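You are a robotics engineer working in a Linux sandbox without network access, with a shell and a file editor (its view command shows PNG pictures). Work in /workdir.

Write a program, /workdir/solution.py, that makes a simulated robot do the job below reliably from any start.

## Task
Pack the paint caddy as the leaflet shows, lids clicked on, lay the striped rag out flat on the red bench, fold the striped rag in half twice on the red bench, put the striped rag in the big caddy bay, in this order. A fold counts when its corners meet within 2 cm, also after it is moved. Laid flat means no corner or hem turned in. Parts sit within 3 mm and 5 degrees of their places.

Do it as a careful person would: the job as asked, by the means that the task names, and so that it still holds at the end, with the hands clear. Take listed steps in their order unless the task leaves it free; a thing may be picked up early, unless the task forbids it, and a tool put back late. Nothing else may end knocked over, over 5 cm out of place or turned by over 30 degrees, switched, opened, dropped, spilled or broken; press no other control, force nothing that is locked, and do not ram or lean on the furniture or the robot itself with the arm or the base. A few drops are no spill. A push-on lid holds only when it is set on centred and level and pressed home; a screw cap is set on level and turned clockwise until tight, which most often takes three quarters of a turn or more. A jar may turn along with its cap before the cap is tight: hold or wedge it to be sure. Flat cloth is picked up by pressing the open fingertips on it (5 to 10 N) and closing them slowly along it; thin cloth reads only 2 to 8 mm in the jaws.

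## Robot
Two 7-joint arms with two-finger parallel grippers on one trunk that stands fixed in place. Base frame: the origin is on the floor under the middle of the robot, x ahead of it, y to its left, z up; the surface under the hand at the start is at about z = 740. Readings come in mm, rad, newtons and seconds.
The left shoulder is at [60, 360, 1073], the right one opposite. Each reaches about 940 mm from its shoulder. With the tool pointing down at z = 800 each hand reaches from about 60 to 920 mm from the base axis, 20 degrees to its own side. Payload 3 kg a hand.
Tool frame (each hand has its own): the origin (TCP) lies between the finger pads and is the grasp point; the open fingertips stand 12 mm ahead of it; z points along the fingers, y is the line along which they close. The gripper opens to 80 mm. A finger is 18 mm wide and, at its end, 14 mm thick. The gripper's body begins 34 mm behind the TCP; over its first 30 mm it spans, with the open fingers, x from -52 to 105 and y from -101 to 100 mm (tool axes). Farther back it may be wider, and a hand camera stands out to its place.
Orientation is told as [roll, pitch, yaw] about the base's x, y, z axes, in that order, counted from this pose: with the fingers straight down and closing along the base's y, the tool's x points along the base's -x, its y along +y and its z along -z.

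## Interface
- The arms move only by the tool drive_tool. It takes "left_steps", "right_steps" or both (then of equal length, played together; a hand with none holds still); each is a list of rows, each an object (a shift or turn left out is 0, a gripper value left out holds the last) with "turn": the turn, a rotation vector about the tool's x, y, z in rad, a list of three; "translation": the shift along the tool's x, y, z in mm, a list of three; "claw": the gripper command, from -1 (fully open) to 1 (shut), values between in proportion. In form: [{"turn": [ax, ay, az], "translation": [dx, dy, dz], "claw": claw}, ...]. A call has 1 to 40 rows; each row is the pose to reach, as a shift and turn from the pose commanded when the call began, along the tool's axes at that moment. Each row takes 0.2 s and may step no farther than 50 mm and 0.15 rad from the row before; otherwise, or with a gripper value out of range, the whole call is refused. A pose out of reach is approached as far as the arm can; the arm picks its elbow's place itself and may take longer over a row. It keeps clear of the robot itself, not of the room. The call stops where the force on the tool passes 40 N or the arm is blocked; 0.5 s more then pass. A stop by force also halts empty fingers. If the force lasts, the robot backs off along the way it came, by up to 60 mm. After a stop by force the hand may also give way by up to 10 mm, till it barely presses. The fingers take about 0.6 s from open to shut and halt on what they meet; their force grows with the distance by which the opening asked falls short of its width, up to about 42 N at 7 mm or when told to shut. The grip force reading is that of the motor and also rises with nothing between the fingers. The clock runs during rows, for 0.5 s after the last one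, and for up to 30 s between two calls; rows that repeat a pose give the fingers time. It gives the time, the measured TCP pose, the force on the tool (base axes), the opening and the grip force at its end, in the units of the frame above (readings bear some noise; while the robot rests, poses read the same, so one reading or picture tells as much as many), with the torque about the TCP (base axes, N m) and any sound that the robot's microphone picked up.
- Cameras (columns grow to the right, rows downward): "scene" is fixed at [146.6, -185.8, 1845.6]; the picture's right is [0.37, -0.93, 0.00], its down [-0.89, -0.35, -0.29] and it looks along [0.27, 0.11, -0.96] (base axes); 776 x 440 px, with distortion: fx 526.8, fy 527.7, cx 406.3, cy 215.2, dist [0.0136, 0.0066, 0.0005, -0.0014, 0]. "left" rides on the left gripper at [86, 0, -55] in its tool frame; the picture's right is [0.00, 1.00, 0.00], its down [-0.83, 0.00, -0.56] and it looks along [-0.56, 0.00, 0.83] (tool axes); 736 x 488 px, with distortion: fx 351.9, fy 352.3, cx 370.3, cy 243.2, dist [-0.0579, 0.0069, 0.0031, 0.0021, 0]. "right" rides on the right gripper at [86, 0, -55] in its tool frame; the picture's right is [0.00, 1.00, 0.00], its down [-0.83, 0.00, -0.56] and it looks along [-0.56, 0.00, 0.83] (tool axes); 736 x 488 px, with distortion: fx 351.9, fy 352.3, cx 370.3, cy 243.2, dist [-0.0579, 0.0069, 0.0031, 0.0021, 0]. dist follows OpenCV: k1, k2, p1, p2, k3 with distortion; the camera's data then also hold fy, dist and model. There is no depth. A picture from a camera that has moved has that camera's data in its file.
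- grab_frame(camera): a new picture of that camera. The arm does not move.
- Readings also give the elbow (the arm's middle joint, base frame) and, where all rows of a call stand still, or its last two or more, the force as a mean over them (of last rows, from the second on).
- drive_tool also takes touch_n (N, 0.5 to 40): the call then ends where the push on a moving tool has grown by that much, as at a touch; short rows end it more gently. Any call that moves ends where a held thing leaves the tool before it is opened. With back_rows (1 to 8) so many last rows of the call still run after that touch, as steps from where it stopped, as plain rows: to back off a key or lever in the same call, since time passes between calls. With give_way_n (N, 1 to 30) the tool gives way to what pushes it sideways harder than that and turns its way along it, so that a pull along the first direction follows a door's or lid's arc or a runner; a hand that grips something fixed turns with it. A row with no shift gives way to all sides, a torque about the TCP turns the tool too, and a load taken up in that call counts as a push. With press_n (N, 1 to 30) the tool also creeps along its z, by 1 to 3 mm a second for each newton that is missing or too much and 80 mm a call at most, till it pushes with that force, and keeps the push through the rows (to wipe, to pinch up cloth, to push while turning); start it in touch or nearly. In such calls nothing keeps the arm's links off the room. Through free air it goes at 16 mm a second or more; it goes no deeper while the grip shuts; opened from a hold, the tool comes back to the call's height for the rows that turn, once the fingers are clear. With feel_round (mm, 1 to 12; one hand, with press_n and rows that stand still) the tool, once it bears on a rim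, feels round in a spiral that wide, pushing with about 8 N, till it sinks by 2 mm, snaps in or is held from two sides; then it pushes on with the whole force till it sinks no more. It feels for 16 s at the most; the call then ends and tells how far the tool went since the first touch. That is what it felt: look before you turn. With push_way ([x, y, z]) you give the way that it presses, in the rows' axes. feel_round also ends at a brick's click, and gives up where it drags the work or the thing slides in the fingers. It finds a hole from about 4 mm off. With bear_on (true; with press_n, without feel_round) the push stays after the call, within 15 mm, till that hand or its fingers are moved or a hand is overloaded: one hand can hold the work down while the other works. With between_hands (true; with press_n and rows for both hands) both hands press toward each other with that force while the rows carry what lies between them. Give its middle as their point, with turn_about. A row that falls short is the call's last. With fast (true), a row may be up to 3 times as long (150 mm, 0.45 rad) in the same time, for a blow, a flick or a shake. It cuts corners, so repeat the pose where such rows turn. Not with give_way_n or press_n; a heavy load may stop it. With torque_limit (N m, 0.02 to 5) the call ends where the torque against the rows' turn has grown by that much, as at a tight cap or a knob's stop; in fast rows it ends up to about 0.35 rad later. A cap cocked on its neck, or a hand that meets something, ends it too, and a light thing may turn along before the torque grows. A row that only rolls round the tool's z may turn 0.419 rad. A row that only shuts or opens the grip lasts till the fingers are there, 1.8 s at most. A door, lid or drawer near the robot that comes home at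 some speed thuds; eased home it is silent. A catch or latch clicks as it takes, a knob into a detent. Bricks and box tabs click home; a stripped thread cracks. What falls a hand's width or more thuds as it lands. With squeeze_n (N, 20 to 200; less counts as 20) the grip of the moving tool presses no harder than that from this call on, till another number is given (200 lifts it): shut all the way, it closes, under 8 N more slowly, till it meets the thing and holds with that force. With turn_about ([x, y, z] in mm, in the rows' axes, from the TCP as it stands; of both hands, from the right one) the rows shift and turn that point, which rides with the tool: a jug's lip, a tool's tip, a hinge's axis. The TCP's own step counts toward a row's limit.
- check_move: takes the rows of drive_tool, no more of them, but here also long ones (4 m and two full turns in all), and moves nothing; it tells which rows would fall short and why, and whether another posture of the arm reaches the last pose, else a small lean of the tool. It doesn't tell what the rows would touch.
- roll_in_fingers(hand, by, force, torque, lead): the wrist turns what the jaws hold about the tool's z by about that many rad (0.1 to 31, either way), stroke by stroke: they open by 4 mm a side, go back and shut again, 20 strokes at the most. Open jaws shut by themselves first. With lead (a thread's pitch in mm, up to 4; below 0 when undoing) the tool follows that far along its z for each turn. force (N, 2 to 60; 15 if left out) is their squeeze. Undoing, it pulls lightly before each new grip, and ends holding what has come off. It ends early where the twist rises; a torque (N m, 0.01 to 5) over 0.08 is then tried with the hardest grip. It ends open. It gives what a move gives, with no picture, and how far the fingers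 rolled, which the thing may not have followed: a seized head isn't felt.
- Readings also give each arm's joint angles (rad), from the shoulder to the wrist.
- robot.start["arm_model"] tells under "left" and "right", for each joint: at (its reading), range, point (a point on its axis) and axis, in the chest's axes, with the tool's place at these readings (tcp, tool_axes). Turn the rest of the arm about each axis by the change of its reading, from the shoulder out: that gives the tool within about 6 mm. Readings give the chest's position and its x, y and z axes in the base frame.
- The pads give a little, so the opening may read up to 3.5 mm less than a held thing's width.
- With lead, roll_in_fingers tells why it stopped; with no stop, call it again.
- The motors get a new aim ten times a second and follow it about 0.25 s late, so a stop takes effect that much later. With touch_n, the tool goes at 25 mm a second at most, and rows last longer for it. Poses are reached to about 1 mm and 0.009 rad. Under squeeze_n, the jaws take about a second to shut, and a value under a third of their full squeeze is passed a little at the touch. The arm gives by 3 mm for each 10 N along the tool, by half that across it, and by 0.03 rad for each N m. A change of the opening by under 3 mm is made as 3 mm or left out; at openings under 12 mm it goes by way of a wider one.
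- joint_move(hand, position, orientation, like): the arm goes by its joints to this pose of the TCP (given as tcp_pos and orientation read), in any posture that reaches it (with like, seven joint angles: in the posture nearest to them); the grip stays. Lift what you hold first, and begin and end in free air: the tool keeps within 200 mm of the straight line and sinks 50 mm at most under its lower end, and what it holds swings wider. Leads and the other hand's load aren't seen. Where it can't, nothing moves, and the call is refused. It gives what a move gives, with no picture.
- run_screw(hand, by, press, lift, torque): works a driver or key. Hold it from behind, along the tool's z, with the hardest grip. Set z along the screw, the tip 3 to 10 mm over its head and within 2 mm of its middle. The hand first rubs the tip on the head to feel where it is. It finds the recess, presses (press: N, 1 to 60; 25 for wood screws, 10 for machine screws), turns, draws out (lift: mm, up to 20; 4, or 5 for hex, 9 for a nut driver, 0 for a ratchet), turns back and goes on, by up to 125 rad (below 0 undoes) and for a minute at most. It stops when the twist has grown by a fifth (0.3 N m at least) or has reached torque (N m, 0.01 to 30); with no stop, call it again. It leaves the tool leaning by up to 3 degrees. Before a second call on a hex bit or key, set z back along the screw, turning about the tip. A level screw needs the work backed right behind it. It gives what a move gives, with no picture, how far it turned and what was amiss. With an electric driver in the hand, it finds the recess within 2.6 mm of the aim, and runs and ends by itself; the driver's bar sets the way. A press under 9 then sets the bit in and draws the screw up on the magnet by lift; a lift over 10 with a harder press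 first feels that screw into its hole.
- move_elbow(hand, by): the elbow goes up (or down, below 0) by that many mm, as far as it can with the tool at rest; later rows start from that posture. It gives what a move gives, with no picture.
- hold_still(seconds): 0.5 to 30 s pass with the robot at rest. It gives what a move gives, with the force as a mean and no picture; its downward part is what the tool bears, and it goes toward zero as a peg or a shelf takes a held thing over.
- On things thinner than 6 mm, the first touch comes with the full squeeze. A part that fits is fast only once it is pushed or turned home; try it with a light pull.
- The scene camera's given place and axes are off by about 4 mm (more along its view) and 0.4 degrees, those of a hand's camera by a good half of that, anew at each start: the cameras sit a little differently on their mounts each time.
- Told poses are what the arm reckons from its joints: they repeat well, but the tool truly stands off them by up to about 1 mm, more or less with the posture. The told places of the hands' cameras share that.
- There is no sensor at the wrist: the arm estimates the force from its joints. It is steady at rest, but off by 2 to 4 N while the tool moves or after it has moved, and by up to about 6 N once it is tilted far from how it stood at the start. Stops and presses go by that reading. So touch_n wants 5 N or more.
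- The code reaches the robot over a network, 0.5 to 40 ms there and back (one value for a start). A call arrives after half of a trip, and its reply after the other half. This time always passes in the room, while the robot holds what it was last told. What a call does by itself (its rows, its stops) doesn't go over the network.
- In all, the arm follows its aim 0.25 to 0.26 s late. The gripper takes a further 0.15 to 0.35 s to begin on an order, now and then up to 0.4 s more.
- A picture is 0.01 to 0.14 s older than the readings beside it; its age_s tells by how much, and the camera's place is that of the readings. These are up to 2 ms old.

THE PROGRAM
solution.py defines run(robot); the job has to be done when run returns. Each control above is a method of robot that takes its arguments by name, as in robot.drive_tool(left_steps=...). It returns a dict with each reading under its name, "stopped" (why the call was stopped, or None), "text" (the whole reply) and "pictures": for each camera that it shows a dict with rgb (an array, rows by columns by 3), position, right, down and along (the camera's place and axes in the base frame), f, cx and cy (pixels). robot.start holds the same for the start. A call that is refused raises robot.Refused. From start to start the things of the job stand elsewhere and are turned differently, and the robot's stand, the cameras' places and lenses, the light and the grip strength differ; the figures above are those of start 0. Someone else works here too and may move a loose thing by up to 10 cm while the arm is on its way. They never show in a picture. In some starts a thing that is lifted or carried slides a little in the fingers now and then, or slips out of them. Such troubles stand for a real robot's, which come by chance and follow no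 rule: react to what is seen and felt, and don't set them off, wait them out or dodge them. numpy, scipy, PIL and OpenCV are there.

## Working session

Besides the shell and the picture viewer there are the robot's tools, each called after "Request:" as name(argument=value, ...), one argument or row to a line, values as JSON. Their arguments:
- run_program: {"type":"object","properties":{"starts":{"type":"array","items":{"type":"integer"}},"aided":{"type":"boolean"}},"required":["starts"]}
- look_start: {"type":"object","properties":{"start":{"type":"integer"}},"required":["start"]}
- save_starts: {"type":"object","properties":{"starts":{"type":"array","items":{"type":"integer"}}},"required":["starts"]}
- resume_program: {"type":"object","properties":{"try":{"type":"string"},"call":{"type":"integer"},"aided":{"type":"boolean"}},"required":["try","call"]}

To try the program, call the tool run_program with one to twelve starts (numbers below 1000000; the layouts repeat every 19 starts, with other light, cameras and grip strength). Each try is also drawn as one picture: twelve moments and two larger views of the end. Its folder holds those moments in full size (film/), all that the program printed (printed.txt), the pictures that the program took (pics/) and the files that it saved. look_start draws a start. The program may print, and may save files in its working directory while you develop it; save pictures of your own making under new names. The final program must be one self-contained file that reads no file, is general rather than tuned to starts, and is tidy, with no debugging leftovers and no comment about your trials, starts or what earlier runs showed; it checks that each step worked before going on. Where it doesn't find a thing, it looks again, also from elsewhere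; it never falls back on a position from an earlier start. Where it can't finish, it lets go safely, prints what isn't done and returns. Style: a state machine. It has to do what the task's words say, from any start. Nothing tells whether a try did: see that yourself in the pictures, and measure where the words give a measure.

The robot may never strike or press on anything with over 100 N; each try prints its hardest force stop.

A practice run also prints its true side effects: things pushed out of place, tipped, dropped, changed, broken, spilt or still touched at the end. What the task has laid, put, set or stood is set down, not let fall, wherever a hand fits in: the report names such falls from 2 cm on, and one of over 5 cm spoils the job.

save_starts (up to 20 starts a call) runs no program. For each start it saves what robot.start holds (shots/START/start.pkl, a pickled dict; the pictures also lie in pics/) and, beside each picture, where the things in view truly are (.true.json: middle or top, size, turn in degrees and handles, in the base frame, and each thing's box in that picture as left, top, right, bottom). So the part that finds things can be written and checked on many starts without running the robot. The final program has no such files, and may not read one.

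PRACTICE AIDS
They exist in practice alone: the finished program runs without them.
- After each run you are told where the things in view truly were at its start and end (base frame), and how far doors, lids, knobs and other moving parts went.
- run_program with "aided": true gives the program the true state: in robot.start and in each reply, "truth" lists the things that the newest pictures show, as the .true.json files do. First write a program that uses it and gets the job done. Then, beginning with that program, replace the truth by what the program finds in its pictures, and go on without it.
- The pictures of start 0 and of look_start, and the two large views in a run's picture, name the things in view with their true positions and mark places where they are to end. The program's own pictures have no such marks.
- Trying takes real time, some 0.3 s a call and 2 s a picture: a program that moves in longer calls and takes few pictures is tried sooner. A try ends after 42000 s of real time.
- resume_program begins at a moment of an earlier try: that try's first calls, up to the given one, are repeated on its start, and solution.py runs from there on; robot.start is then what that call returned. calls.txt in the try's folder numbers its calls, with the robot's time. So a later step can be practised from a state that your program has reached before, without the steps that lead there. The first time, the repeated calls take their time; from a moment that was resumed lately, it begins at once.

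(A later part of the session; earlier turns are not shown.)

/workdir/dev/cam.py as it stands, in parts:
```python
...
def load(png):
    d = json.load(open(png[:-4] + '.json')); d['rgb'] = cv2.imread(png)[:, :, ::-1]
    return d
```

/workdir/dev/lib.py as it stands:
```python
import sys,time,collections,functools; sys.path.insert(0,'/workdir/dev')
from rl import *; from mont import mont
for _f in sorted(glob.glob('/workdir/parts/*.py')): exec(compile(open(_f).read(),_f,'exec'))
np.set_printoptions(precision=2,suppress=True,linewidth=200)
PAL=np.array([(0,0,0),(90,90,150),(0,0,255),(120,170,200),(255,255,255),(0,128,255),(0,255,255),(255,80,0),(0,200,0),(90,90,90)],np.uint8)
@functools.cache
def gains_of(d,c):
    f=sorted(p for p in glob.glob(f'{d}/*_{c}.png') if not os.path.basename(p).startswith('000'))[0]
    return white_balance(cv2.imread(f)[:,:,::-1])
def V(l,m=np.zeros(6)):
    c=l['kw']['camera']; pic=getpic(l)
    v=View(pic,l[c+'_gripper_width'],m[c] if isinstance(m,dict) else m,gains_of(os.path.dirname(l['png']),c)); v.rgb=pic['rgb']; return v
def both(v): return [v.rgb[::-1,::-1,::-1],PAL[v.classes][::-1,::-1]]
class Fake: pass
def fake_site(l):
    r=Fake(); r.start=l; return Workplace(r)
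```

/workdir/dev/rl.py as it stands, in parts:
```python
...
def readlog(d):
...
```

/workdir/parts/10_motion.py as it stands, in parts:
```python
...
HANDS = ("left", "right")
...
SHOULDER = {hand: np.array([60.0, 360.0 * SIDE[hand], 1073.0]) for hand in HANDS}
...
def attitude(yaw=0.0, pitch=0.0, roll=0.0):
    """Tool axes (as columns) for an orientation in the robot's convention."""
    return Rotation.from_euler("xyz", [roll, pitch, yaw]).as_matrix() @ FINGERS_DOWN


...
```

```bash
cd /workdir; cat > dev/s_f1.py <<'EOF'
import sys,glob,re,ast,numpy as np
for run in sys.argv[2:]:
  for d in sorted(glob.glob(f'/workdir/runs/{run}_start*/'),key=lambda d:int(d.split('start')[1][:-1])):
    s=d.split('start')[1][:-1]; st=''; R={}
    for line in open(d+'printed.txt'):
        if line.startswith('=='): st=line.split()[1]
        m=re.match(r'RAG (mid|over|gone|stroked|refound|hands) (\[.*\]\]|\[.*?\])',re.sub(r' w \[.*','',line))
        if not m: continue
        R[m.group(1)]=np.array(ast.literal_eval(m.group(2)))
        if st=='FOLD_ONCE' and m.group(1)=='mid':
            c=R['mid']; order=np.array([(0 if z<50 else 1) if y<0 else (3 if z<50 else 2) for _,y,z in c]).argsort()
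        f=lambda p:'(%3d %4d %2d)'%tuple(p)
        if m.group(1)=='stroked' and st=='FOLD_ONCE' and sys.argv[1]=='1':
            c={k:R[k][order] for k in ('mid','over','gone','stroked')}
            for n,(b,t) in (('near',(0,1)),('far ',(3,2))):
                print(s.rjust(3),n,'bot',f(c['mid'][b]),f(c['stroked'][b]),'| top mid',f(c['mid'][t]),'over',f(c['over'][t]),'gone',f(c['gone'][t]),'strk',f(c['stroked'][t]),'hand',R['hands'][1 if n=='near' else 0].astype(int), R['refound'] if n=='near' else '')
        if m.group(1)=='stroked' and st=='FOLD_TWICE' and sys.argv[1]=='2':
            c={k:R[k][order] for k in ('mid','over','gone','stroked')}
            print(s.rjust(3),'hand',R['hands'][0].astype(int),R['refound'])
            for k in ('over','gone','stroked'): print('     ',k.ljust(8),*map(f,c[k]))
EOF
python3 dev/s_f1.py 1 032 033; python3 -c "import mujoco" 2>&1 | tail -1; which gcc g++ cc; python3 -c "import numba" 2>&1 | tail -1; nproc
```

```text
 76 near bot ( -1 -142  1) (  0 -144  1) | top mid (143 -150 107) over ( 31 -144 23) gone (  0 -143 18) strk ( -4 -145 11) hand [  24 -121   33] [15.   3.  -1.2]
 76 far  bot ( -3  144  5) ( -5  144  1) | top mid (146  137 110) over ( 41  143 30) gone (  1  147 13) strk ( -1  147  3) hand [ 25 113  38] 
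 76 near bot (  3 -136 16) ( -1 -154  9) | top mid (130 -135 126) over ( 22 -128 40) gone (-13 -141  6) strk (-21 -140  1) hand [  26 -114   34] [ 9.  -2.   1.6]
 76 far  bot (  0  136  1) ( -2  140  1) | top mid (147  119 122) over ( 34  129 43) gone (-10  128  8) strk (-11  129  4) hand [ 27 106  38] 
 77 near bot (  0 -145 15) ( -6 -153  4) | top mid (145 -134 116) over ( 27 -133 31) gone (-14 -136  9) strk (-17 -139  5) hand [  24 -120   33] [ 5.  11.   1.2]
 77 far  bot (  4  137  3) (  4  137  1) | top mid (158  129 104) over ( 41  131 25) gone (  7  136 22) strk (  0  138 14) hand [ 25 105  35] 
 77 near bot (  0 -142 10) (  1 -146  1) | top mid (151 -146 111) over ( 32 -141 29) gone ( -3 -143 10) strk ( -4 -146  2) hand [  26 -117   36] [11.  12.   0.4]
 77 far  bot (  1  140  1) ( -6  144  1) | top mid (155  129 112) over ( 38  135 38) gone (  0  140 14) strk ( -2  142  3) hand [ 24 112  38] 
 80 near bot (  4 -134 19) (  2 -151  7) | top mid (142 -136 119) over ( 26 -136 36) gone (  8 -142 33) strk ( -2 -148 16) hand [  25 -117   35] [6.  5.  0.4]
 80 far  bot ( -2  142  1) ( -2  142  1) | top mid (151  130 112) over ( 38  129 33) gone ( 11  136 19) strk (  1  136 13) hand [ 25 107  39] 
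 82 near bot (  2 -152  1) (-47 -158  1) | top mid (147 -141 121) over ( 25 -141 35) gone ( 17 -133 32) strk (-27 -140 29) hand [  25 -115   34] [-1.  16.   2.4]
 82 far  bot (  5  140 10) (  4  135  6) | top mid (166  124 108) over ( 39  124 31) gone ( 52  131 11) strk ( 45  119  9) hand [ 25 105  35] 
 82 near bot (  2 -150  2) (  2 -150  1) | top mid (156 -151 114) over ( 43 -150 39) gone (  4 -150 17) strk (  1 -155  8) hand [  25 -116   34] [2.  8.  1.2]
 82 far  bot (  4  147  1) (  2  147  1) | top mid (153  127 111) over ( 36  128 30) gone (  7  131 21) strk ( -1  133 14) hand [ 25 105  35] 
 84 near bot (  3 -154 14) (  4 -154 14) | top mid (161 -156 120) over ( 37 -140 38) gone ( 16 -141 20) strk ( -2 -140 16) hand [  25 -113   36] [22.  14.   0.8]
 84 far  bot (  3  132  9) (  0  135  6) | top mid (160  107 109) over ( 40  123 32) gone (  9  126 20) strk (  5  127 13) hand [ 25 105  38] 
 87 near bot (  3 -152  3) (  3 -152  2) | top mid (160 -151 103) over ( 39 -147 24) gone (  3 -153 18) strk ( -4 -154  8) hand [  23 -118   35] [10.  19.   0.4]
 87 far  bot (  1  140 10) (  0  142  5) | top mid (154  124 104) over ( 31  128 22) gone ( 23  125 23) strk (  5  131 20) hand [ 23 109  35] 
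 90 near bot ( -1 -139 18) ( -1 -145 16) | top mid (153 -128 115) over ( 30 -124 34) gone ( -2 -131 15) strk ( -5 -136  3) hand [  23 -112   35] [14. 15.  0.]
 90 far  bot (  1  136  9) (  0  137  6) | top mid (160  117 107) over ( 39  124 30) gone (  3  128 20) strk ( -3  130 14) hand [ 25 101  34] 
 93 near bot (  4 -153  1) (  4 -154  1) | top mid (148 -158 109) over ( 31 -151 26) gone ( -3 -149 13) strk ( -7 -149  8) hand [  24 -121   34] [12. 11.  0.]
 93 far  bot (  0  136  1) ( -3  136  1) | top mid (144  126 117) over ( 26  133 40) gone ( 10  138 14) strk (  2  142  7) hand [ 26 112  39] 
 95 near bot ( -1 -145  1) ( -3 -144  1) | top mid (140 -153 111) over ( 34 -152 26) gone ( 10 -155 16) strk ( -1 -153  8) hand [  26 -119   35] [8.  4.  0.8]
 95 far  bot ( -1  144 11) ( -1  146  7) | top mid (156  132 110) over ( 45  132 33) gone (  4  138 17) strk (  0  139 12) hand [ 27 102  34] 
 97 near bot (  0 -143  1) ( -4 -145  1) | top mid (138 -113 131) over ( 14 -134 36) gone (  8 -151  4) strk (  4 -154  5) hand [  28 -117   35] [-11.   15.    0.4]
 97 far  bot (  1  145 10) (  1  148  8) | top mid (158  152 104) over ( 43  136 31) gone ( -8  133 20) strk ( -8  133 19) hand [ 30 101  39] 
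 98 near bot (  3 -145  1) (  0 -145  1) | top mid (139 -165 109) over ( 35 -151 27) gone ( 10 -155 19) strk (  1 -155  3) hand [  28 -124   33] [26.  -2.  -1.6]
 98 far  bot (  0  143  1) ( -4  142  1) | top mid (136  114 114) over ( 35  126 31) gone (  9  134 15) strk ( -5  135  2) hand [ 28 103  34] 
100 near bot (  1 -143  1) ( -6 -144  1) | top mid (151 -131 110) over ( 40 -147 28) gone ( 11 -143 21) strk (  3 -145 15) hand [  30 -122   34] [-5. 11.  0.]
100 far  bot (  3  150  3) (  3  151  1) | top mid (158  131 127) over ( 31  117 49) gone ( -8  133  6) strk ( -7  138  6) hand [ 27 101  35] 
102 near bot ( -1 -144  1) (-25 -144  1) | top mid (132 -108 108) over ( 35 -133 21) gone (  8 -135 20) strk ( -5 -141  4) hand [  27 -125   33] [-20.    2.    1.6]
102 far  bot (  1  138 15) (  2  144 12) | top mid (149  159 108) over ( 42  132 28) gone ( -5  132 10) strk ( -9  133  8) hand [ 27 105  34] 
102 near bot (  1 -152  9) ( -2 -152  9) | top mid (151 -131 128) over ( 29 -132 43) gone (  0 -134  5) strk ( -5 -131  3) hand [  27 -122   32] [ 9. 10.  0.]
102 far  bot (  2  137  3) (-25  140  1) | top mid (152  135 106) over ( 36  134 23) gone (  0  135 14) strk (-26  136 13) hand [ 27 105  34] 
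105 near bot (  1 -144  1) (-17 -144  1) | top mid (147 -121 135) over ( 22 -138 47) gone (  5 -157  1) strk ( -3 -159  1) hand [  30 -123   34] [-5.   9.  -0.8]
105 far  bot (  0  141 14) ( -2  144 14) | top mid (149  145 109) over ( 37  130 27) gone (  0  130 14) strk ( -7  130  9) hand [ 27 103  35] 
105 near bot (  1 -140  1) ( -7 -142  1) | top mid (141 -122 130) over ( 14 -137 31) gone (  8 -135  4) strk (  5 -137  4) hand [  25 -123   35] [-5.  10.  -0.4]
105 far  bot ( 27  139 15) ( -4  145 11) | top mid (153  141 107) over ( 42  127 30) gone (-10  127 22) strk (-30  127 10) hand [ 27 106  35] 
107 near bot (  0 -147 11) ( -5 -150  5) | top mid (144 -160 109) over ( 38 -155 28) gone ( 45 -159  8) strk (  5 -156 18) hand [  27 -120   35] [14.   7.   0.8]
107 far  bot (  1  141  1) (  1  141  1) | top mid (152  125 110) over ( 40  130 30) gone ( 53  136  5) strk ( 19  130 21) hand [ 29 101  38] 
109 near bot ( -2 -144  1) (-20 -146  1) | top mid (148 -150 112) over ( 41 -152 33) gone (  8 -156  9) strk (-11 -158  7) hand [  29 -121   34] [7.  3.  0.4]
109 far  bot (  3  147  4) (  3  147  3) | top mid (150  133 116) over ( 41  130 35) gone (  7  135 20) strk ( -3  137 12) hand [ 29 103  38] 
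111 near bot (  3 -149 10) (  2 -151  4) | top mid (152 -134 107) over ( 48 -143 29) gone ( 20 -151 25) strk (  7 -155 17) hand [  30 -123   33] [0. 1. 0.]
111 far  bot (  4  143  1) (  3  143  1) | top mid (137  122 136) over ( 21  112 47) gone ( -6  126 13) strk (-10  122  1) hand [ 28 105  36] 
113 near bot ( -2 -155 11) ( -7 -156  8) | top mid (153 -161 110) over ( 41 -146 26) gone ( 13 -144 41) strk (-25 -149 10) hand [  27 -119   34] [35.  -7.  -2.4]
113 far  bot (  3  140  1) (  3  140  1) | top mid (131   91 135) over ( 25  112 48) gone ( 42  118 15) strk (  3  120 14) hand [ 30 102  38] 
113 near bot (  3 -141  1) (-22 -143  1) | top mid (138 -146 121) over ( 28 -145 36) gone ( 17 -142 33) strk (-29 -142 15) hand [  26 -121   34] [10.  2.  0.]
113 far  bot (  4  150  9) (  2  153  7) | top mid (150  119 108) over ( 48  121 31) gone ( 50  123 14) strk (-14  129 15) hand [ 29 105  38] 
ModuleNotFoundError: No module named 'numba'
2which: no gcc in (/usr/local/sbin:/usr/local/bin:/usr/sbin:/usr/bin:/sbin:/bin)
which: no g++ in (/usr/local/sbin:/usr/local/bin:/usr/sbin:/usr/bin:/sbin:/bin)
which: no cc in (/usr/local/sbin:/usr/local/bin:/usr/sbin:/usr/bin:/sbin:/bin)
```

```bash
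cd /tmp; python3 -c "import mujoco; print(mujoco.__version__)"; python3 -m pip list 2>/dev/null | head -50; free -g | head -2
```

```text
3.10.0
               total        used        free      shared  buff/cache   available
Mem:               3           0           3           0           0           3
```

```bash
cd /workdir; python3 dev/s_f1.py 2 032 033
```

```text
 76 hand [17 81 35] [ 12.  -17.    1.2]
      over     (  2  108  1) (  4  111 11) ( 25  101 27) (169  -16 10)
      gone     (  3  107  1) (  3  112  2) (-15  102 14) (169  -16  9)
      stroked  (  2  108  1) (  5  113  2) (-16  103 13) (153  -23 20)
 76 hand [19 76 39] [ 8.  -3.   3.2]
      over     ( -5   88  5) (  7  107  1) ( 12  107 50) ( 31  101 30)
      gone     ( -6   89  2) (  6  108  1) (-13  110  7) ( 18  104 24)
      stroked  ( -6   89  2) (  6  108  1) (-12  110  8) (  1  105 18)
 77 hand [20 84 39] [10.   2.   3.6]
      over     (-10   95  1) (  3  104  2) ( 33  106 39) ( 30  106 26)
      gone     (-10   95  1) ( -3  102  1) ( -6  112 18) (  8  107 28)
      stroked  (-10   94  1) ( -4  102  1) ( -9  113 11) (  0  109 18)
 77 hand [15 81 36] [11.  -2.  -0.8]
      over     ( -2  107  2) ( -1  112  4) ( 22   99 28) ( 24  102 22)
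      gone     ( -2  107  1) ( -1  112  2) ( -5  101 18) ( -2  101 20)
      stroked  ( -2  107  1) ( -1  112  2) (-14  100 16) (-10  102 15)
 80 hand [20 83 38] [ 5.  -4.   1.6]
      over     (  4  108  8) (  6  112 14) ( 12   94 50) ( 37  105 28)
      gone     (  2  109  2) (  4  114  3) (-14  105  3) (  1  106 24)
      stroked  (  3  108  1) (  5  113  2) (-14  106  1) ( -7  107 14)
 84 hand [18 83 37] [ 7. 10.  0.]
      over     (  9   95 13) ( 18  103 13) ( 21  100 46) ( 18  104 37)
      gone     (  3   96  6) ( 17  104  8) ( -8  103  9) ( 12  105 10)
      stroked  (  2   95  1) ( 14  103  4) (-12  101  2) (  6  103  4)
 87 hand [18 83 36] [ 6.  -7.  -0.8]
      over     (  3  109  2) (  0  115  9) ( 17   99 31) ( 19  104 34)
      gone     (  3  109  1) (  0  116  5) ( -5  101  9) (  4  105 18)
      stroked  (  2  109  1) (  0  116  4) ( -5  102  3) ( -2  104 10)
 90 hand [19 82 37] [6.  3.  2.8]
      over     ( 13   96 17) ( 24  100  3) ( 16   99 51) ( 20  103 36)
      gone     (  7   97 12) ( 24   99  2) ( -4  107 14) ( 11  107 11)
      stroked  (  2   96  4) ( 26   99  2) ( -5  106  4) (  9  107  4)
 93 hand [15 77 34] [13.  17.  -1.6]
      over     (-15   91  1) ( -8  102  8) (  8   84 57) ( 23  102 31)
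      gone     (-15   91  1) ( -8  103  3) (-24  104  6) (  0  113 14)
      stroked  (-15   90  1) ( -8  102  3) (-24  104  6) (  0  112 14)
 95 hand [18 82 35] [12.  3. -2.]
      over     (  4  105  1) (  4  110  7) ( 17   84 36) ( 15   92 42)
      gone     (  4  105  1) (  3  111  3) ( -9   90 10) ( -1  102 14)
      stroked  (  3  106  1) (  2  111  3) (-24   95  1) (-15  106  5)
 97 hand [20 80 39] [ 7.   1.  -0.8]
      over     ( 11  112  1) (  1  104  5) (  8  103 36) ( 21   91 39)
      gone     ( 11  112  1) (  1  105  2) ( -6  111  1) (  5   96  9)
      stroked  ( 15  112  1) (  5  106  2) ( -2  113  1) (  5   95  7)
 98 hand [21 84 54] [ 9.  -4.   0.8]
      over     (  9  108  1) (  0  107  3) ( 24   94 51) ( 32  101 42)
      gone     (  8  107  1) ( -1  106  1) ( -9   98 14) (  3  104 21)
      stroked  (  8  106  1) ( -2  105  1) (-10   98 12) ( -6  105 16)
100 hand [18 82 35] [ 8.   4.  -1.6]
      over     (  4  112  1) (  2  103 14) ( 19  103 32) ( 23   97 25)
      gone     (  4  112  1) (  2  106  7) (-11  103  3) ( 12  104 20)
      stroked  (  3  112  1) (  1  107  5) (-15  106  2) ( -4  105 20)
102 hand [19 84 50] [4. 4. 0.]
      over     (  8  106  9) ( 30  105  3) ( 12  105 63) ( 21   91 49)
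      gone     (  5  107  4) ( 30  105  2) (-19   99  1) (  0   96 20)
      stroked  (  3  106  2) ( 28  105  3) (-22   99  1) ( -7   96 15)
107 hand [19 81 38] [6. 0. 0.]
      over     (  4  106  5) ( -1  103 15) (  8   90 47) ( 35  104 28)
      gone     (  3  106  1) ( -1  107  2) (-15  100  2) (  3  106 24)
      stroked  (  3  106  1) ( -2  107  2) (-16  101  1) ( -7  107 15)
111 hand [18 81 39] [4. 0. 0.]
      over     ( 11  111  4) (  5  109  8) (  8  103 33) ( 25   91 27)
      gone     ( 11  111  2) (  5  109  2) ( -4  109  3) (  9   94 20)
      stroked  ( 11  111  3) (  5  109  3) ( -4  109  3) ( -1   99 18)
```

```bash
cd /workdir
cat > dev/ctx.py <<'EOF'
import sys,re
from rl import *
d=f'/workdir/runs/{sys.argv[1]}'; L={l['n']:l for l in readlog(d)}
a,b=int(sys.argv[2]),int(sys.argv[3])
for line in open(d+'/printed.txt'):
    m=re.match(r'\s+#(\d+) ',line)
    if m: n=int(m.group(1))
    elif 'n' not in dir(): continue
    if a<=n<=b:
        if not m: print(line.rstrip()[:150]); continue
        l=L[n]
        if l['call']=='grab_frame': print(n,'pic',l['kw']['camera']); continue
        if 'left_tcp_pos' not in l or l['call']=='check_move': print(n,l['call']); continue
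        hs=[h for h in('left','right') if h+'_steps' in l['kw'] or l['kw'].get('hand')==h]
        ex=[x for x in l['text'].split('\n') if not x.startswith(('time','left_','right_','chest','left j','right j'))]
        print(n,l['call'][:5],*[f"{h[0]}{len(l['kw'].get(h+'_steps',[]))} {np.round(l[h+'_tcp_pos']).astype(int)} o{np.round(l[h+'_orientation'],2)} q{np.round(l[h+'_joint angles'],2)} w{l[h+'_gripper_width']}" for h in hs],{k:v for k,v in l['kw'].items() if k in('touch_n','press_n')} or '',' '.join(ex)[:260])
EOF
for s in 109 113; do n=$(grep -B3 "Setback in FOLD_TWICE" runs/033_start$s/printed.txt | grep -o "^  #[0-9]*" | tail -1 | tr -d ' #'); python3 dev/ctx.py 033_start$s $((n-4)) $((n+2)); echo; done; python3 dev/ctx.py 032_start82 498 506
```

```text
371 drive l7 [468 185 779] o[ 0.46 -0.18 -1.82] q[-0.11  0.56  0.48  2.73  0.17 -0.57 -1.69] w3.1 r7 [444  17 779] o[-0.46 -0.25  1.54] q[ 1.32  0.64 -0.48  2.46 -0.05 -0.36 -0.45] w10.3  
372 pic left
373 pic right
RAG over [[23, 97, 31], [13, 110, 1], [-2, 100, 6], [19, 99, 39]] 0.24 43.0 w [3.1, 10.3] # 373
RAG hands [[19.0, 82.0, 39.0], [20.0, -88.0, 39.0]]
374 drive l1 [468 185 779] o[ 0.46 -0.18 -1.82] q[-0.11  0.56  0.48  2.73  0.17 -0.57 -1.69] w40.1 r1 [444  17 779] o[-0.46 -0.25  1.54] q[ 1.32  0.64 -0.48  2.46 -0.05 -0.36 -0.45] w40.3  
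375 drive l8 [459 186 783] o[ 0.46 -0.17 -1.82] q[ 0.03  0.5   0.33  2.77  0.03 -0.57 -1.52] w40.1 r8 [429  19 783] o[-0.46 -0.25  1.54] q[ 1.38  0.63 -0.5   2.49 -0.01 -0.36 -0.45] w40.3  left hand out of reach, approached as far as the arm can: row 2 (row 2: joint 6 at its end (1 is at the shoulder); short by 6.0 mm and 0.0 rad)
Setback in FOLD_TWICE: a hand fell short of its aim
== RECOVER  2656
376 drive l5 [469 236 910] o[ 0.46 -0.18 -1.81] q[-1.51  0.25  1.48  2.74 -1.33 -0.05 -0.52] w40.1  
377 drive r5 [420 -30 910] o[-0.46 -0.25  1.54] q[ 2.04  0.22 -1.2   2.72  0.13 -0.13 -0.73] w40.3  

471 drive l7 [427 245 790] o[ 0.63 -0.16 -1.8 ] q[-1.5   1.2   1.09  2.75 -2.61  0.7  -0.01] w2.5 r7 [410  82 791] o[-0.64 -0.22  1.63] q[ 1.88  0.92 -0.97  2.37 -0.51 -0.35  0.29] w4.2  
472 pic left
473 pic right
RAG over [[22, 86, 47], [5, 101, 1], [4, 111, 14], [7, 100, 52]] 0.24 57.0 w [2.5, 4.2] # 473
RAG hands [[19.0, 81.0, 50.0], [20.0, -83.0, 51.0]]
474 drive l1 [427 246 790] o[ 0.64 -0.16 -1.8 ] q[-1.5   1.2   1.09  2.76 -2.62  0.7  -0.01] w39.5 r1 [410  82 791] o[-0.65 -0.22  1.63] q[ 1.89  0.93 -0.97  2.37 -0.5  -0.35  0.29] w40.3  
475 drive l8 [392 250 847] o[ 0.27 -0.12 -1.75] q[-1.26  0.2   1.21  2.83 -1.56  0.01 -0.26] w39.5 r8 [375  86 851] o[-0.65 -0.22  1.63] q[ 2.08  0.73 -1.1   2.48 -0.52 -0.22  0.24] w40.3  left hand out of reach, approached as far as the arm can: row 8 (row 8: the arm would meet the robot's body; short by 3.0 mm and 0.0 rad)
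Setback in FOLD_TWICE: a hand fell short of its aim
== RECOVER  3526
476 drive r3 [370  35 908] o[-0.65 -0.22  1.63] q[ 2.33  0.56 -1.41  2.66 -0.57 -0.2   0.14] w40.3  
477 drive l4 [392 250 847] o[ 0.27 -0.12 -1.75] q[-1.26  0.2   1.21  2.83 -1.56  0.01 -0.25] w39.5  left hand out of reach, approached as far as the arm can: row 1 (row 1: the arm would meet the robot's body; short by 13.0 mm and 0.0 rad)

498 drive l8 [392 281 836] o[ 0.11 -0.17 -1.73] q[ 0.36  0.28 -0.42  2.5  -2.35 -0.42  0.65] w39.6 r8 [372 118 836] o[-0.46 -0.25  1.57] q[ 1.62  0.52 -0.69  2.32 -0.86 -0.04  0.43] w39.8  
499 pic left
RAG gone [[4, 102, 15], [7, 107, 1], [-1, 107, 6], [-6, 105, 6]] 0.26 23.0 w [39.6, 39.8] # 499
500 pic right
501 drive l17 [459 267 822] o[-0.01 -0.2  -1.7 ] q[ 0.    0.52  0.08  2.09 -2.85 -0.57  1.27] w0.0 r17 [455 113 822] o[ 0.03 -0.27  1.44] q[ 0.32  0.62  0.51  2.1  -0.28  0.3  -0.47] w0.0  left hand out of reach, approached as far as the arm can: row 7 (row 7: joint 5, 6 at its end (1 is at the shoulder); short by 15.0 mm and 0.035 rad)
Setback in FOLD_TWICE: a hand fell short of its aim
== RECOVER  3731
502 drive l4 [458 270 828] o[ 0.  -0.2 -1.7] q[-0.01  0.49  0.09  2.11 -2.84 -0.57  1.25] w0.0  left hand out of reach, approached as far as the arm can: row 1 (row 1: joint 5, 6 at its end (1 is at the shoulder); short by 10.0 mm and 0.0 rad)
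503 drive r4 [455  62 909] o[ 0.03 -0.28  1.44] q[ 0.03  0.35  0.75  2.26 -0.09  0.42 -0.64] w0.0  
== READ_RAG  3734
504 drive l18 [438 400 880] o[ 0.01 -0.14 -1.  ] q[-0.14  0.27 -0.1   2.26 -2.85 -0.57  1.67] w0.0 r18 [502 -10 938] o[0.02 0.02 0.89] q[ 0.14  0.26  0.54  2.13 -0.17  0.82 -0.11] w80.1  left hand out of reach, approached as far as the arm can: row 7 (row 7: joint 5, 6 at its end (1 is at the shoulder); short by 28.0 mm and 0.14 rad)
Setback in READ_RAG: a hand fell short of its aim
== RECOVER  3739
505 drive l2 [436 400 886] o[ 0.02 -0.14 -1.  ] q[-0.13  0.25 -0.1   2.27 -2.86 -0.57  1.68] w0.0  left hand out of reach, approached as far as the arm can: row 1 (row 1: joint 5, 6 at its end (1 is at the shoulder); short by 9.0 mm and 0.017 rad)
506 joint l0 [ 400  679 1000] o[-0.   0.   0.5] q[-0.76 -0.15  0.    2.44  0.    0.85 -0.26] w0.0  
== READ_RAG  3748
```

```bash
cd /workdir; for s in 96 104; do n=$(grep -B3 "Setback in SEARCH" runs/033_start$s/printed.txt | grep -o "^  #[0-9]*" | tail -1 | tr -d ' #'); python3 dev/ctx.py 033_start$s $((n-6)) $((n+24)) | cut -c1-400; echo; done
```

```text
202 drive l11 [ 573  337 1179] o[ 0.   0.4 -0. ] q[ 0.38  0.13 -0.37  1.59  0.05  1.83  0.  ] w80.1 r11 [ 512 -245 1180] o[0.  0.4 0. ] q[ 0.34 -0.04 -0.12  1.79  0.08  1.78  0.22] w80.1  
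203 pic left
204 pic right
205 drive l5 [ 683  425 1128] o[-0.    0.56 -0.3 ] q[ 0.15  0.74 -0.37  0.84 -0.    2.1  -0.48] w80.1 r5 [ 461 -105 1150] o[0.  0.6 0.3] q[0.47 0.13 0.04 1.67 0.12 1.93 0.22] w80.1  
206 pic left
207 pic right
== CHOOSE ('lid', 'blue') 933
== SEARCH ('lid', 'blue') 933
208 drive l8 [ 609  186 1184] o[ 0.    0.74 -0.02] q[0.22 0.85 0.04 0.48 0.22 2.53 0.36] w80.1 r8 [ 614 -361 1191] o[-0.   0.8  0. ] q[ 0.06  0.79 -0.16  0.57  0.08  2.58 -0.06] w80.1  left hand out of reach, approached as far as the arm can: row 8 (row 8: the arm is stretched; short by 17.0 mm and 0.017 rad)
Setback in SEARCH: a hand fell short of its aim
== RECOVER ('lid', 'blue') 945
209 joint l0 [ 400  680 1000] o[-0.   0.   0.5] q[-0.76 -0.15  0.    2.44  0.    0.85 -0.26] w80.1  
== SURVEY ('lid', 'blue') 954
210 drive l14 [ 604  171 1186] o[0.   0.75 0.01] q[ 0.06  0.85  0.52  0.55 -0.03  2.48  0.55] w80.1 r14 [ 614 -361 1190] o[-0.   0.8  0. ] q[ 0.06  0.79 -0.16  0.57  0.08  2.58 -0.05] w80.1  left hand out of reach, approached as far as the arm can: row 14 (row 14: the arm is stretched; short by 3.0 mm and 0.0 rad)
211 pic left
212 pic right
213 drive l6 [ 583  382 1177] o[0.  0.4 0. ] q[-0.42  0.17  0.43  1.55 -0.07  1.83  0.01] w80.1 r6 [ 525 -200 1180] o[-0.   0.4 -0. ] q[ 0.34  0.04 -0.06  1.7   0.11  1.79  0.28] w80.1  
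214 pic left
215 pic right
== CHOOSE ('lid', 'blue') 973
== SEARCH ('lid', 'blue') 973
216 drive l5 [ 693  471 1127] o[ 0.    0.55 -0.3 ] q[-0.22  0.85  0.34  0.63 -0.46  2.2  -0.4 ] w80.1 r5 [ 474  -61 1150] o[-0.   0.6  0.3] q[0.48 0.24 0.09 1.52 0.14 1.96 0.29] w80.1  
217 pic left
218 pic right
219 drive l9 [ 564  148 1186] o[0.01 0.75 0.01] q[-0.02  0.56  0.5   1.05  0.1   2.26  0.55] w80.1 r9 [ 575 -383 1190] o[0.  0.8 0. ] q[ 0.08  0.49 -0.16  1.09  0.01  2.37 -0.09] w80.1  
220 pic left
221 pic right
222 drive l6 [ 546  354 1179] o[-0.   0.4 -0. ] q[-0.33  0.04  0.35  1.7  -0.    1.81  0.02] w80.1 r6 [ 485 -225 1180] o[ 0.   0.4 -0. ] q[ 0.28 -0.1  -0.02  1.86  0.1   1.77  0.26] w80.1  
223 pic left
224 pic right
225 drive l12 [401 679 997] o[-0.   0.   0.5] q[-0.66 -0.14 -0.09  2.44 -0.01  0.85 -0.24] w80.1 r12 [ 575 -676 1003] o[ 0.49  0.75 -0.44] q[-0.46  0.87 -0.4   1.    0.58  2.15 -0.13] w80.1  
226 pic right
227 drive r9 [ 610 -543 1011] o[-0.5   0.75 -0.44] q[ 0.12  0.75 -0.46  1.23 -0.15  1.97 -0.12] w80.1  
228 pic right
229 drive r8 [ 644 -632  957] o[-0.    0.05 -0.43] q[-0.02  0.48 -0.48  1.76  0.25  1.02 -0.16] w80.1  
230 pic right
== PICK ('lid', 'blue') 1029
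231 check_move
232 drive r11 [ 727 -716  833] o[ 0.38 -0.62 -1.44] q[ 0.07  0.97 -0.53  1.69  0.78 -0.02  0.42] w80.1  

241 drive r8 [ 436 -265  955] o[-0.    0.05  0.24] q[ 0.25 -0.27 -0.    2.69 -0.    0.78  0.01] w79.5  
242 pic right
== NUDGE ('lid', 'yellow') 1062
243 drive r6 [ 501 -254  782] o[-0.2  0.   0. ] q[ 0.27  0.37 -0.03  2.47 -0.48  0.4   0.7 ] w0.0  
244 drive r2 [ 502 -253  775] o[-0.2  0.   0. ] q[ 0.28  0.39 -0.04  2.46 -0.49  0.38  0.7 ] w0.0 {'touch_n': 5} stopped in row 2 (right hand): the force on the tool changed by as much as was asked; the commanded pose now lies on the row's line, as far along as the tool got
245 drive r4 [ 501 -267  775] o[-0.2  0.   0. ] q[ 0.26  0.39 -0.05  2.48 -0.5   0.36  0.68] w0.0 {'press_n': 5} 
246 drive r3 [ 501 -267  835] o[-0.2  0.   0. ] q[ 0.23  0.21  0.    2.51 -0.41  0.5   0.59] w0.0  
== SEARCH ('lid', 'yellow') 1085
247 drive l15 [ 605  153 1185] o[-0.    0.73  0.01] q[ 0.02  0.9   0.75  0.53 -0.15  2.47  0.65] w79.9 r15 [ 618 -389 1184] o[-0.01  0.79 -0.01] q[-0.02  0.8  -0.05  0.58 -0.03  2.56 -0.08] w79.9  left hand out of reach, approached as far as the arm can: row 15 (row 15: the arm is stretched; short by 18.0 mm and 0.017 rad) right hand out of reach, approached as far as the arm can: row 15 (row 15: 
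Setback in SEARCH: a hand fell short of its aim
== RECOVER ('lid', 'yellow') 1098
248 joint l0 [ 400  681 1000] o[-0.   0.   0.5] q[-0.76 -0.14  0.01  2.43  0.    0.86 -0.26] w79.9  
249 joint r0 [ 560 -401 1070] o[0.45 0.35 0.  ] q[-0.35  0.12  0.13  1.91  0.35  1.55 -0.22] w79.9  
== SURVEY ('lid', 'yellow') 1115
250 drive l15 [ 606  152 1182] o[0.   0.73 0.01] q[ 0.08  0.87  0.54  0.52 -0.03  2.46  0.59] w79.9 r15 [ 618 -393 1186] o[ 0.01  0.78 -0.  ] q[-0.09  0.86  0.15  0.45 -0.13  2.62 -0.02] w79.9  left hand out of reach, approached as far as the arm can: row 15 (row 15: the arm is stretched; short by 19.0 mm and 0.035 rad) right hand out of reach, approached as far as the arm can: row 15 (row 15: the
Setback in SURVEY: a hand fell short of its aim
== RECOVER ('lid', 'yellow') 1126
251 joint l0 [ 401  680 1000] o[-0.   0.   0.5] q[-0.7  -0.15 -0.05  2.44 -0.01  0.85 -0.25] w79.9  
252 joint r0 [ 560 -401 1070] o[0.45 0.35 0.  ] q[-0.32  0.12  0.1   1.91  0.35  1.56 -0.22] w79.9  
== SURVEY ('lid', 'yellow') 1146
253 drive l15 [ 605  151 1183] o[0.   0.73 0.02] q[ 0.1   0.87  0.5   0.5  -0.    2.48  0.58] w79.9 r15 [ 619 -394 1186] o[0.02 0.78 0.  ] q[-0.12  0.84  0.19  0.5  -0.14  2.59 -0.01] w79.9  left hand out of reach, approached as far as the arm can: row 15 (row 15: the arm is stretched; short by 17.0 mm and 0.017 rad) right hand out of reach, approached as far as the arm can: row 15 (row 15: the ar
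Setback in SURVEY: a hand fell short of its aim
== RECOVER ('lid', 'yellow') 1159
254 joint l0 [ 400  680 1000] o[-0.  -0.   0.5] q[-0.7  -0.15 -0.05  2.44 -0.01  0.85 -0.25] w79.9  
255 joint r0 [ 560 -400 1070] o[ 0.44  0.35 -0.  ] q[-0.36  0.11  0.14  1.92  0.35  1.55 -0.22] w79.9  
== SURVEY ('lid', 'yellow') 1181
256 drive l15 [ 606  153 1183] o[0.   0.73 0.02] q[ 0.1   0.88  0.5   0.48 -0.    2.48  0.58] w79.9 r15 [ 618 -394 1186] o[0.02 0.78 0.  ] q[-0.08  0.84  0.09  0.49 -0.08  2.6  -0.04] w79.9  left hand out of reach, approached as far as the arm can: row 15 (row 15: the arm is stretched; short by 19.0 mm and 0.035 rad) right hand out of reach, approached as far as the arm can: row 15 (row 15: the ar
Setback in SURVEY: a hand fell short of its aim
== RECOVER ('lid', 'yellow') 1192
257 joint l0 [ 401  680 1000] o[ 0.  -0.   0.5] q[-0.71 -0.15 -0.04  2.44 -0.01  0.85 -0.25] w79.9  
258 joint r0 [ 560 -400 1070] o[0.45 0.35 0.  ] q[-0.33  0.12  0.11  1.91  0.35  1.55 -0.23] w79.9  
== SURVEY ('lid', 'yellow') 1210
259 drive l15 [ 605  154 1185] o[0.   0.73 0.02] q[ 0.1   0.89  0.52  0.47 -0.02  2.49  0.59] w79.9 r15 [ 617 -394 1186] o[ 0.01  0.79 -0.01] q[-0.1   0.83  0.16  0.52 -0.12  2.59 -0.02] w79.9  left hand out of reach, approached as far as the arm can: row 15 (row 15: the arm is stretched; short by 19.0 mm and 0.035 rad) right hand out of reach, approached as far as the arm can: row 15 (row 15: the
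Setback in SURVEY: a hand fell short of its aim
== RECOVER ('lid', 'yellow') 1221
260 joint l0 [ 400  680 1000] o[0.  0.  0.5] q[-0.72 -0.14 -0.03  2.44 -0.    0.85 -0.25] w79.9  
261 joint r0 [ 560 -400 1070] o[ 0.45  0.35 -0.  ] q[-0.31  0.12  0.09  1.91  0.36  1.55 -0.22] w79.9  
== SURVEY ('lid', 'yellow') 1236
262 drive l15 [ 606  153 1184] o[-0.    0.73  0.01] q[ 0.08  0.85  0.52  0.55 -0.01  2.45  0.58] w79.9 r15 [ 618 -393 1185] o[0.02 0.79 0.  ] q[-0.11  0.85  0.19  0.48 -0.14  2.6  -0.01] w79.9  left hand out of reach, approached as far as the arm can: row 15 (row 15: the arm is stretched; short by 19.0 mm and 0.035 rad) right hand out of reach, approached as far as the arm can: row 15 (row 15: the
Setback in SURVEY: a hand fell short of its aim
== RECOVER ('lid', 'yellow') 1247
263 joint l0 [ 400  680 1000] o[-0.   0.   0.5] q[-0.7  -0.14 -0.06  2.43 -0.01  0.86 -0.25] w79.9  
264 joint r0 [ 561 -400 1070] o[0.45 0.35 0.  ] q[-0.4   0.12  0.19  1.91  0.35  1.55 -0.22] w79.9  
== SURVEY ('lid', 'yellow') 1262
265 drive l15 [ 606  152 1182] o[0.   0.73 0.02] q[ 0.1   0.88  0.51  0.5  -0.01  2.47  0.58] w79.9 r15 [ 618 -394 1187] o[ 0.    0.78 -0.  ] q[-0.1   0.86  0.17  0.45 -0.15  2.62 -0.03] w79.9  left hand out of reach, approached as far as the arm can: row 15 (row 15: the arm is stretched; short by 18.0 mm and 0.035 rad) right hand out of reach, approached as far as the arm can: row 15 (row 15: the
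Setback in SURVEY: a hand fell short of its aim
== RECOVER ('lid', 'yellow') 1272
266 joint l0 [ 400  680 1000] o[-0.   0.   0.5] q[-0.7  -0.14 -0.05  2.43 -0.01  0.86 -0.25] w79.9  
267 joint r0 [ 560 -400 1070] o[ 0.44  0.35 -0.  ] q[-0.37  0.12  0.15  1.91  0.35  1.55 -0.22] w79.9  
== SURVEY ('lid', 'yellow') 1286
268 drive l15 [ 605  152 1183] o[0.   0.73 0.02] q[ 0.11  0.88  0.5   0.48 -0.01  2.48  0.58] w79.9 r15 [ 618 -394 1186] o[0.02 0.79 0.  ] q[-0.09  0.86  0.12  0.46 -0.1   2.62 -0.04] w79.9  left hand out of reach, approached as far as the arm can: row 15 (row 15: the arm is stretched; short by 18.0 mm and 0.017 rad) right hand out of reach, approached as far as the arm can: row 15 (row 15: the ar
Setback in SURVEY: a hand fell short of its aim
== RECOVER ('lid', 'yellow') 1296
269 joint l0 [ 400  680 1000] o[-0.   0.   0.5] q[-0.72 -0.15 -0.04  2.43 -0.    0.86 -0.25] w79.9  
270 joint r0 [ 560 -399 1070] o[ 0.45  0.35 -0.  ] q[-0.34  0.11  0.12  1.92  0.35  1.55 -0.22] w79.9  
== SURVEY ('lid', 'yellow') 1311
271 drive l15 [ 604  151 1182] o[0.   0.73 0.02] q[ 0.14  0.94  0.51  0.37 -0.03  2.53  0.59] w79.9 r15 [ 618 -393 1185] o[0.02 0.79 0.  ] q[-0.09  0.86  0.13  0.47 -0.12  2.61 -0.04] w79.9  left hand out of reach, approached as far as the arm can: row 15 (row 15: the arm is stretched; short by 17.0 mm and 0.017 rad) right hand out of reach, approached as far as the arm can: row 15 (row 15: the ar
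Setback in SURVEY: a hand fell short of its aim
== RECOVER ('lid', 'yellow') 1325
```

```bash
cd /workdir/dev; cat > /tmp/q.py <<'EOF'
import sys; sys.path.insert(0,'/workdir/dev')
from lib import *
def bend(hand,place,axes):
    arm=np.asarray(place,float)-207*axes[:,2]-SHOULDER[hand]; al=arm@axes[:,2]; rad=np.sqrt(max(arm@arm-al**2,0))-88; s=np.hypot(al,rad)
    return np.arctan2(rad,al)-np.arccos(np.clip((47620+s*s)/(785.6*s),-1,1))-.212,s
rows=[]
for d in sorted(glob.glob('/workdir/runs/03[123]_start*')):
    for l in readlog(d):
        if l['call']!='drive_tool': continue
        for h in HANDS:
            if h+'_steps' not in l['kw']: continue
            r,p,y=l[h+'_orientation']; b,s=bend(h,l[h+'_tcp_pos'],attitude(y,p,r)); q=l[h+'_joint angles']
            if b<-0.15: rows.append((round(b,2),round(s),d[-12:],l['n'],h[0],np.round(l[h+'_tcp_pos']).astype(int).tolist(),np.round(l[h+'_orientation'],2).tolist(),round(q[4],2),round(q[5],2),'SHORT' if f'{h} hand out of reach' in l['text'] else ''))
rows.sort(); seen=set()
for r in rows:
    k=(r[2],r[3]//6,r[4])
    if k not in seen or r[-1]: print(*r)
    seen.add(k)
EOF
python3 /tmp/q.py | head -70; python3 - <<'EOF'
import pickle
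s=pickle.load(open('/workdir/shots/0/start.pkl','rb'))
print([j['range'] for j in s['arm_model']['left']['joints']] if 'joints' in s['arm_model']['left'] else s['arm_model']['left'])
EOF
```

```text
-0.98 255 033_start113 474 l [427, 246, 790] [0.64, -0.16, -1.8] -2.62 0.7 
-0.97 254 033_start113 471 l [427, 245, 790] [0.63, -0.16, -1.8] -2.61 0.7 
-0.92 275 033_start102 546 l [457, 256, 790] [0.64, -0.16, -1.73] -2.58 0.72 
-0.9 275 033_start102 543 l [457, 256, 790] [0.63, -0.16, -1.73] -2.56 0.72 
-0.86 296 /033_start98 346 l [462, 186, 794] [0.64, -0.16, -1.76] -2.54 0.71 
-0.86 296 /033_start98 349 l [463, 186, 794] [0.64, -0.16, -1.76] -2.54 0.71 
-0.78 285 /031_start69 332 l [416, 144, 778] [0.51, -0.24, -1.77] -2.46 0.62 
-0.74 284 033_start111 451 l [486, 361, 796] [0.58, 0.01, -1.7] -2.48 0.48 
-0.74 304 /031_start54 442 l [450, 160, 778] [0.52, -0.23, -1.68] -2.44 0.62 
-0.72 283 033_start111 448 l [486, 361, 796] [0.57, 0.01, -1.7] -2.46 0.48 
-0.72 289 033_start111 550 l [490, 399, 796] [0.59, 0.0, -1.68] -2.4 0.58 
-0.7 288 033_start107 320 l [490, 394, 797] [0.58, 0.01, -1.69] -2.48 0.4 
-0.69 287 /033_start98 265 l [487, 417, 797] [0.58, 0.03, -1.7] -2.41 0.48 
-0.68 291 /032_start90 273 l [492, 420, 797] [0.58, 0.02, -1.68] -2.4 0.47 
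-0.68 291 /032_start90 276 l [491, 420, 796] [0.58, 0.01, -1.68] -2.41 0.47 
-0.68 292 033_start109 568 l [493, 415, 796] [0.59, 0.0, -1.67] -2.39 0.52 
-0.68 292 033_start109 571 l [493, 415, 796] [0.59, 0.0, -1.67] -2.39 0.52 
-0.68 317 /031_start60 349 l [490, 215, 777] [0.53, -0.23, -1.71] -2.41 0.52 
-0.67 257 /032_start82 494 l [427, 275, 775] [0.46, -0.19, -1.79] -2.37 0.45 
-0.66 294 /032_start87 398 l [490, 441, 796] [0.59, 0.02, -1.69] 2.33 0.69 
-0.65 281 /032_start87 480 l [446, 226, 776] [0.46, -0.18, -1.77] -2.36 0.47 
-0.65 294 /032_start87 395 l [490, 441, 796] [0.58, 0.02, -1.69] 2.31 0.69 
-0.65 297 /032_start76 487 l [492, 446, 795] [0.59, 0.02, -1.69] -2.37 0.48 
-0.65 299 /031_start74 387 l [494, 447, 793] [0.6, -0.03, -1.65] -2.4 0.43 
-0.65 299 /031_start74 390 l [494, 448, 794] [0.6, -0.02, -1.65] -2.4 0.43 
-0.64 279 /032_start77 319 l [448, 231, 779] [0.46, -0.19, -1.77] -2.35 0.46 
-0.64 282 /032_start76 556 l [456, 247, 779] [0.46, -0.18, -1.7] -2.34 0.5 
-0.64 295 /032_start93 289 l [489, 452, 796] [0.59, 0.01, -1.68] -2.37 0.46 
-0.64 297 033_start105 405 l [490, 455, 795] [0.59, 0.02, -1.7] -2.6 0.24 
-0.64 297 033_start105 408 l [490, 455, 795] [0.59, 0.02, -1.7] -2.6 0.24 
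-0.63 277 /032_start76 429 l [439, 225, 775] [0.44, -0.18, -1.79] -2.31 0.52 
-0.63 280 /032_start77 316 l [448, 231, 779] [0.45, -0.18, -1.77] -2.33 0.46 
-0.63 282 033_start113 391 l [468, 475, 797] [0.59, 0.02, -1.71] -2.33 0.47 
-0.63 295 /032_start93 286 l [489, 452, 796] [0.58, 0.0, -1.68] -2.35 0.45 
-0.63 300 /032_start80 319 l [498, 443, 797] [0.58, 0.02, -1.69] -2.37 0.43 
-0.62 295 /032_start80 384 l [450, 186, 778] [0.46, -0.18, -1.82] -2.31 0.51 
-0.62 295 /032_start93 525 l [489, 455, 796] [0.58, 0.01, -1.68] -2.63 0.21 
-0.62 296 /031_start70 366 l [480, 489, 796] [0.61, 0.04, -1.71] -2.38 0.38 
-0.62 296 /032_start93 528 l [489, 456, 796] [0.58, 0.01, -1.68] -2.63 0.21 
-0.62 299 /032_start86 493 l [490, 465, 795] [0.58, 0.02, -1.68] -2.38 0.38 
-0.62 301 033_start100 256 l [498, 443, 798] [0.58, -0.0, -1.67] 2.29 0.63 
-0.62 302 /032_start90 355 l [463, 197, 777] [0.47, -0.19, -1.76] -2.31 0.55 
-0.62 306 /031_start53 394 l [498, 471, 796] [0.61, -0.02, -1.64] -2.33 0.48 
-0.61 276 /033_start95 391 l [443, 242, 775] [0.44, -0.18, -1.79] -2.29 0.49 
-0.61 279 /032_start77 486 l [440, 220, 776] [0.44, -0.18, -1.83] -2.32 0.43 
-0.61 283 033_start100 405 l [449, 234, 775] [0.46, -0.17, -1.84] -2.3 0.51 
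-0.61 286 033_start113 286 l [470, 482, 795] [0.58, 0.02, -1.69] -2.33 0.44 
-0.61 295 /032_start80 381 l [450, 186, 778] [0.46, -0.18, -1.82] -2.31 0.51 
-0.61 296 /031_start70 311 l [480, 486, 795] [0.6, -0.03, -1.63] 2.28 0.8 
-0.61 296 /031_start70 314 l [480, 486, 795] [0.6, -0.03, -1.63] 2.28 0.8 
-0.61 296 /032_start86 363 l [488, 458, 796] [0.58, 0.01, -1.69] -2.34 0.42 
-0.61 296 /032_start86 366 l [488, 458, 796] [0.58, 0.01, -1.69] -2.34 0.42 
-0.61 301 /032_start77 255 l [492, 467, 795] [0.59, 0.01, -1.69] -2.4 0.35 
-0.61 301 /032_start77 258 l [491, 468, 795] [0.59, 0.01, -1.69] -2.4 0.35 
-0.61 301 /032_start93 374 l [470, 228, 774] [0.47, -0.18, -1.75] -2.35 0.43 
-0.61 302 /032_start90 352 l [463, 196, 777] [0.46, -0.18, -1.76] -2.3 0.54 
-0.61 307 /031_start53 397 l [498, 471, 796] [0.61, -0.02, -1.64] -2.33 0.48 
-0.6 276 /033_start95 388 l [443, 242, 775] [0.44, -0.18, -1.79] -2.29 0.48 
-0.6 279 /032_start77 483 l [439, 220, 776] [0.44, -0.19, -1.83] -2.31 0.42 
-0.6 301 /032_start93 371 l [470, 228, 774] [0.46, -0.18, -1.75] -2.33 0.42 
-0.6 305 033_start111 626 l [450, 159, 779] [0.46, -0.18, -1.72] -2.3 0.52 
-0.59 297 /032_start93 499 l [489, 459, 796] [0.57, -0.01, -1.66] -2.57 0.2 
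-0.59 298 /031_start53 468 l [484, 283, 779] [0.52, -0.25, -1.79] -2.33 0.39 
-0.58 300 033_start109 375 l [459, 186, 783] [0.46, -0.17, -1.82] 0.03 -0.57 SHORT
-0.58 317 /032_start84 318 l [510, 468, 796] [0.59, 0.02, -1.71] 2.26 0.73 
-0.57 310 033_start109 371 l [468, 185, 779] [0.46, -0.18, -1.82] 0.17 -0.57 
-0.56 311 033_start102 463 l [500, 482, 796] [0.58, 0.01, -1.69] -0.21 -0.56 
-0.56 317 /032_start84 315 l [510, 468, 796] [0.58, 0.02, -1.71] 2.24 0.73 
-0.55 336 /031_start69 332 r [401, -30, 779] [-0.51, -0.23, 1.62] 0.25 -0.56 
-0.54 309 /032_start89 304 l [490, 501, 795] [0.59, 0.02, -1.71] -0.3 -0.56 
{'at': [0.24208, 0.05393, 0.10873, 2.11639, -0.00698, 0.97162, 0.35448], 'range': [[-2.86234, 2.86234], [-1.72788, 1.72788], [-2.86234, 2.86234], [0.10472, 3.03687], [-2.86234, 2.86234], [-0.57596, 3.12414], [-3.64774, 2.07694]], 'point': [[60.0, 360.0, 0.0], [60.0, 360.0, 0.0], [76.5, 355.9, 315.5], [153.9, 327.6, 311.1], [495.1, 201.9, 162.7], [495.1, 201.9, 162.7], [577.6, 171.4, 55.7]], 'axis': [[0.0, 0.0, -1.0], [0.2397, 0.9709, 0.0], [-0.0523, 0.0129, -0.9985], [0.3434, 0.9392, -0.0058], [-0.7745, 0.2867, 0.564], [0.3471, 0.9378, -0.0001], [0.0, 0.0001, 1.0]], 'slides': [False, False, False, False, False, False, False], 'tcp': [577.6, 171.4, -44.3], 'tool_axes': [[-1.0, 0.0001, 0.0], [0.0001, 1.0, -0.0001], [0.0, -0.0001, -1.0]]}
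```

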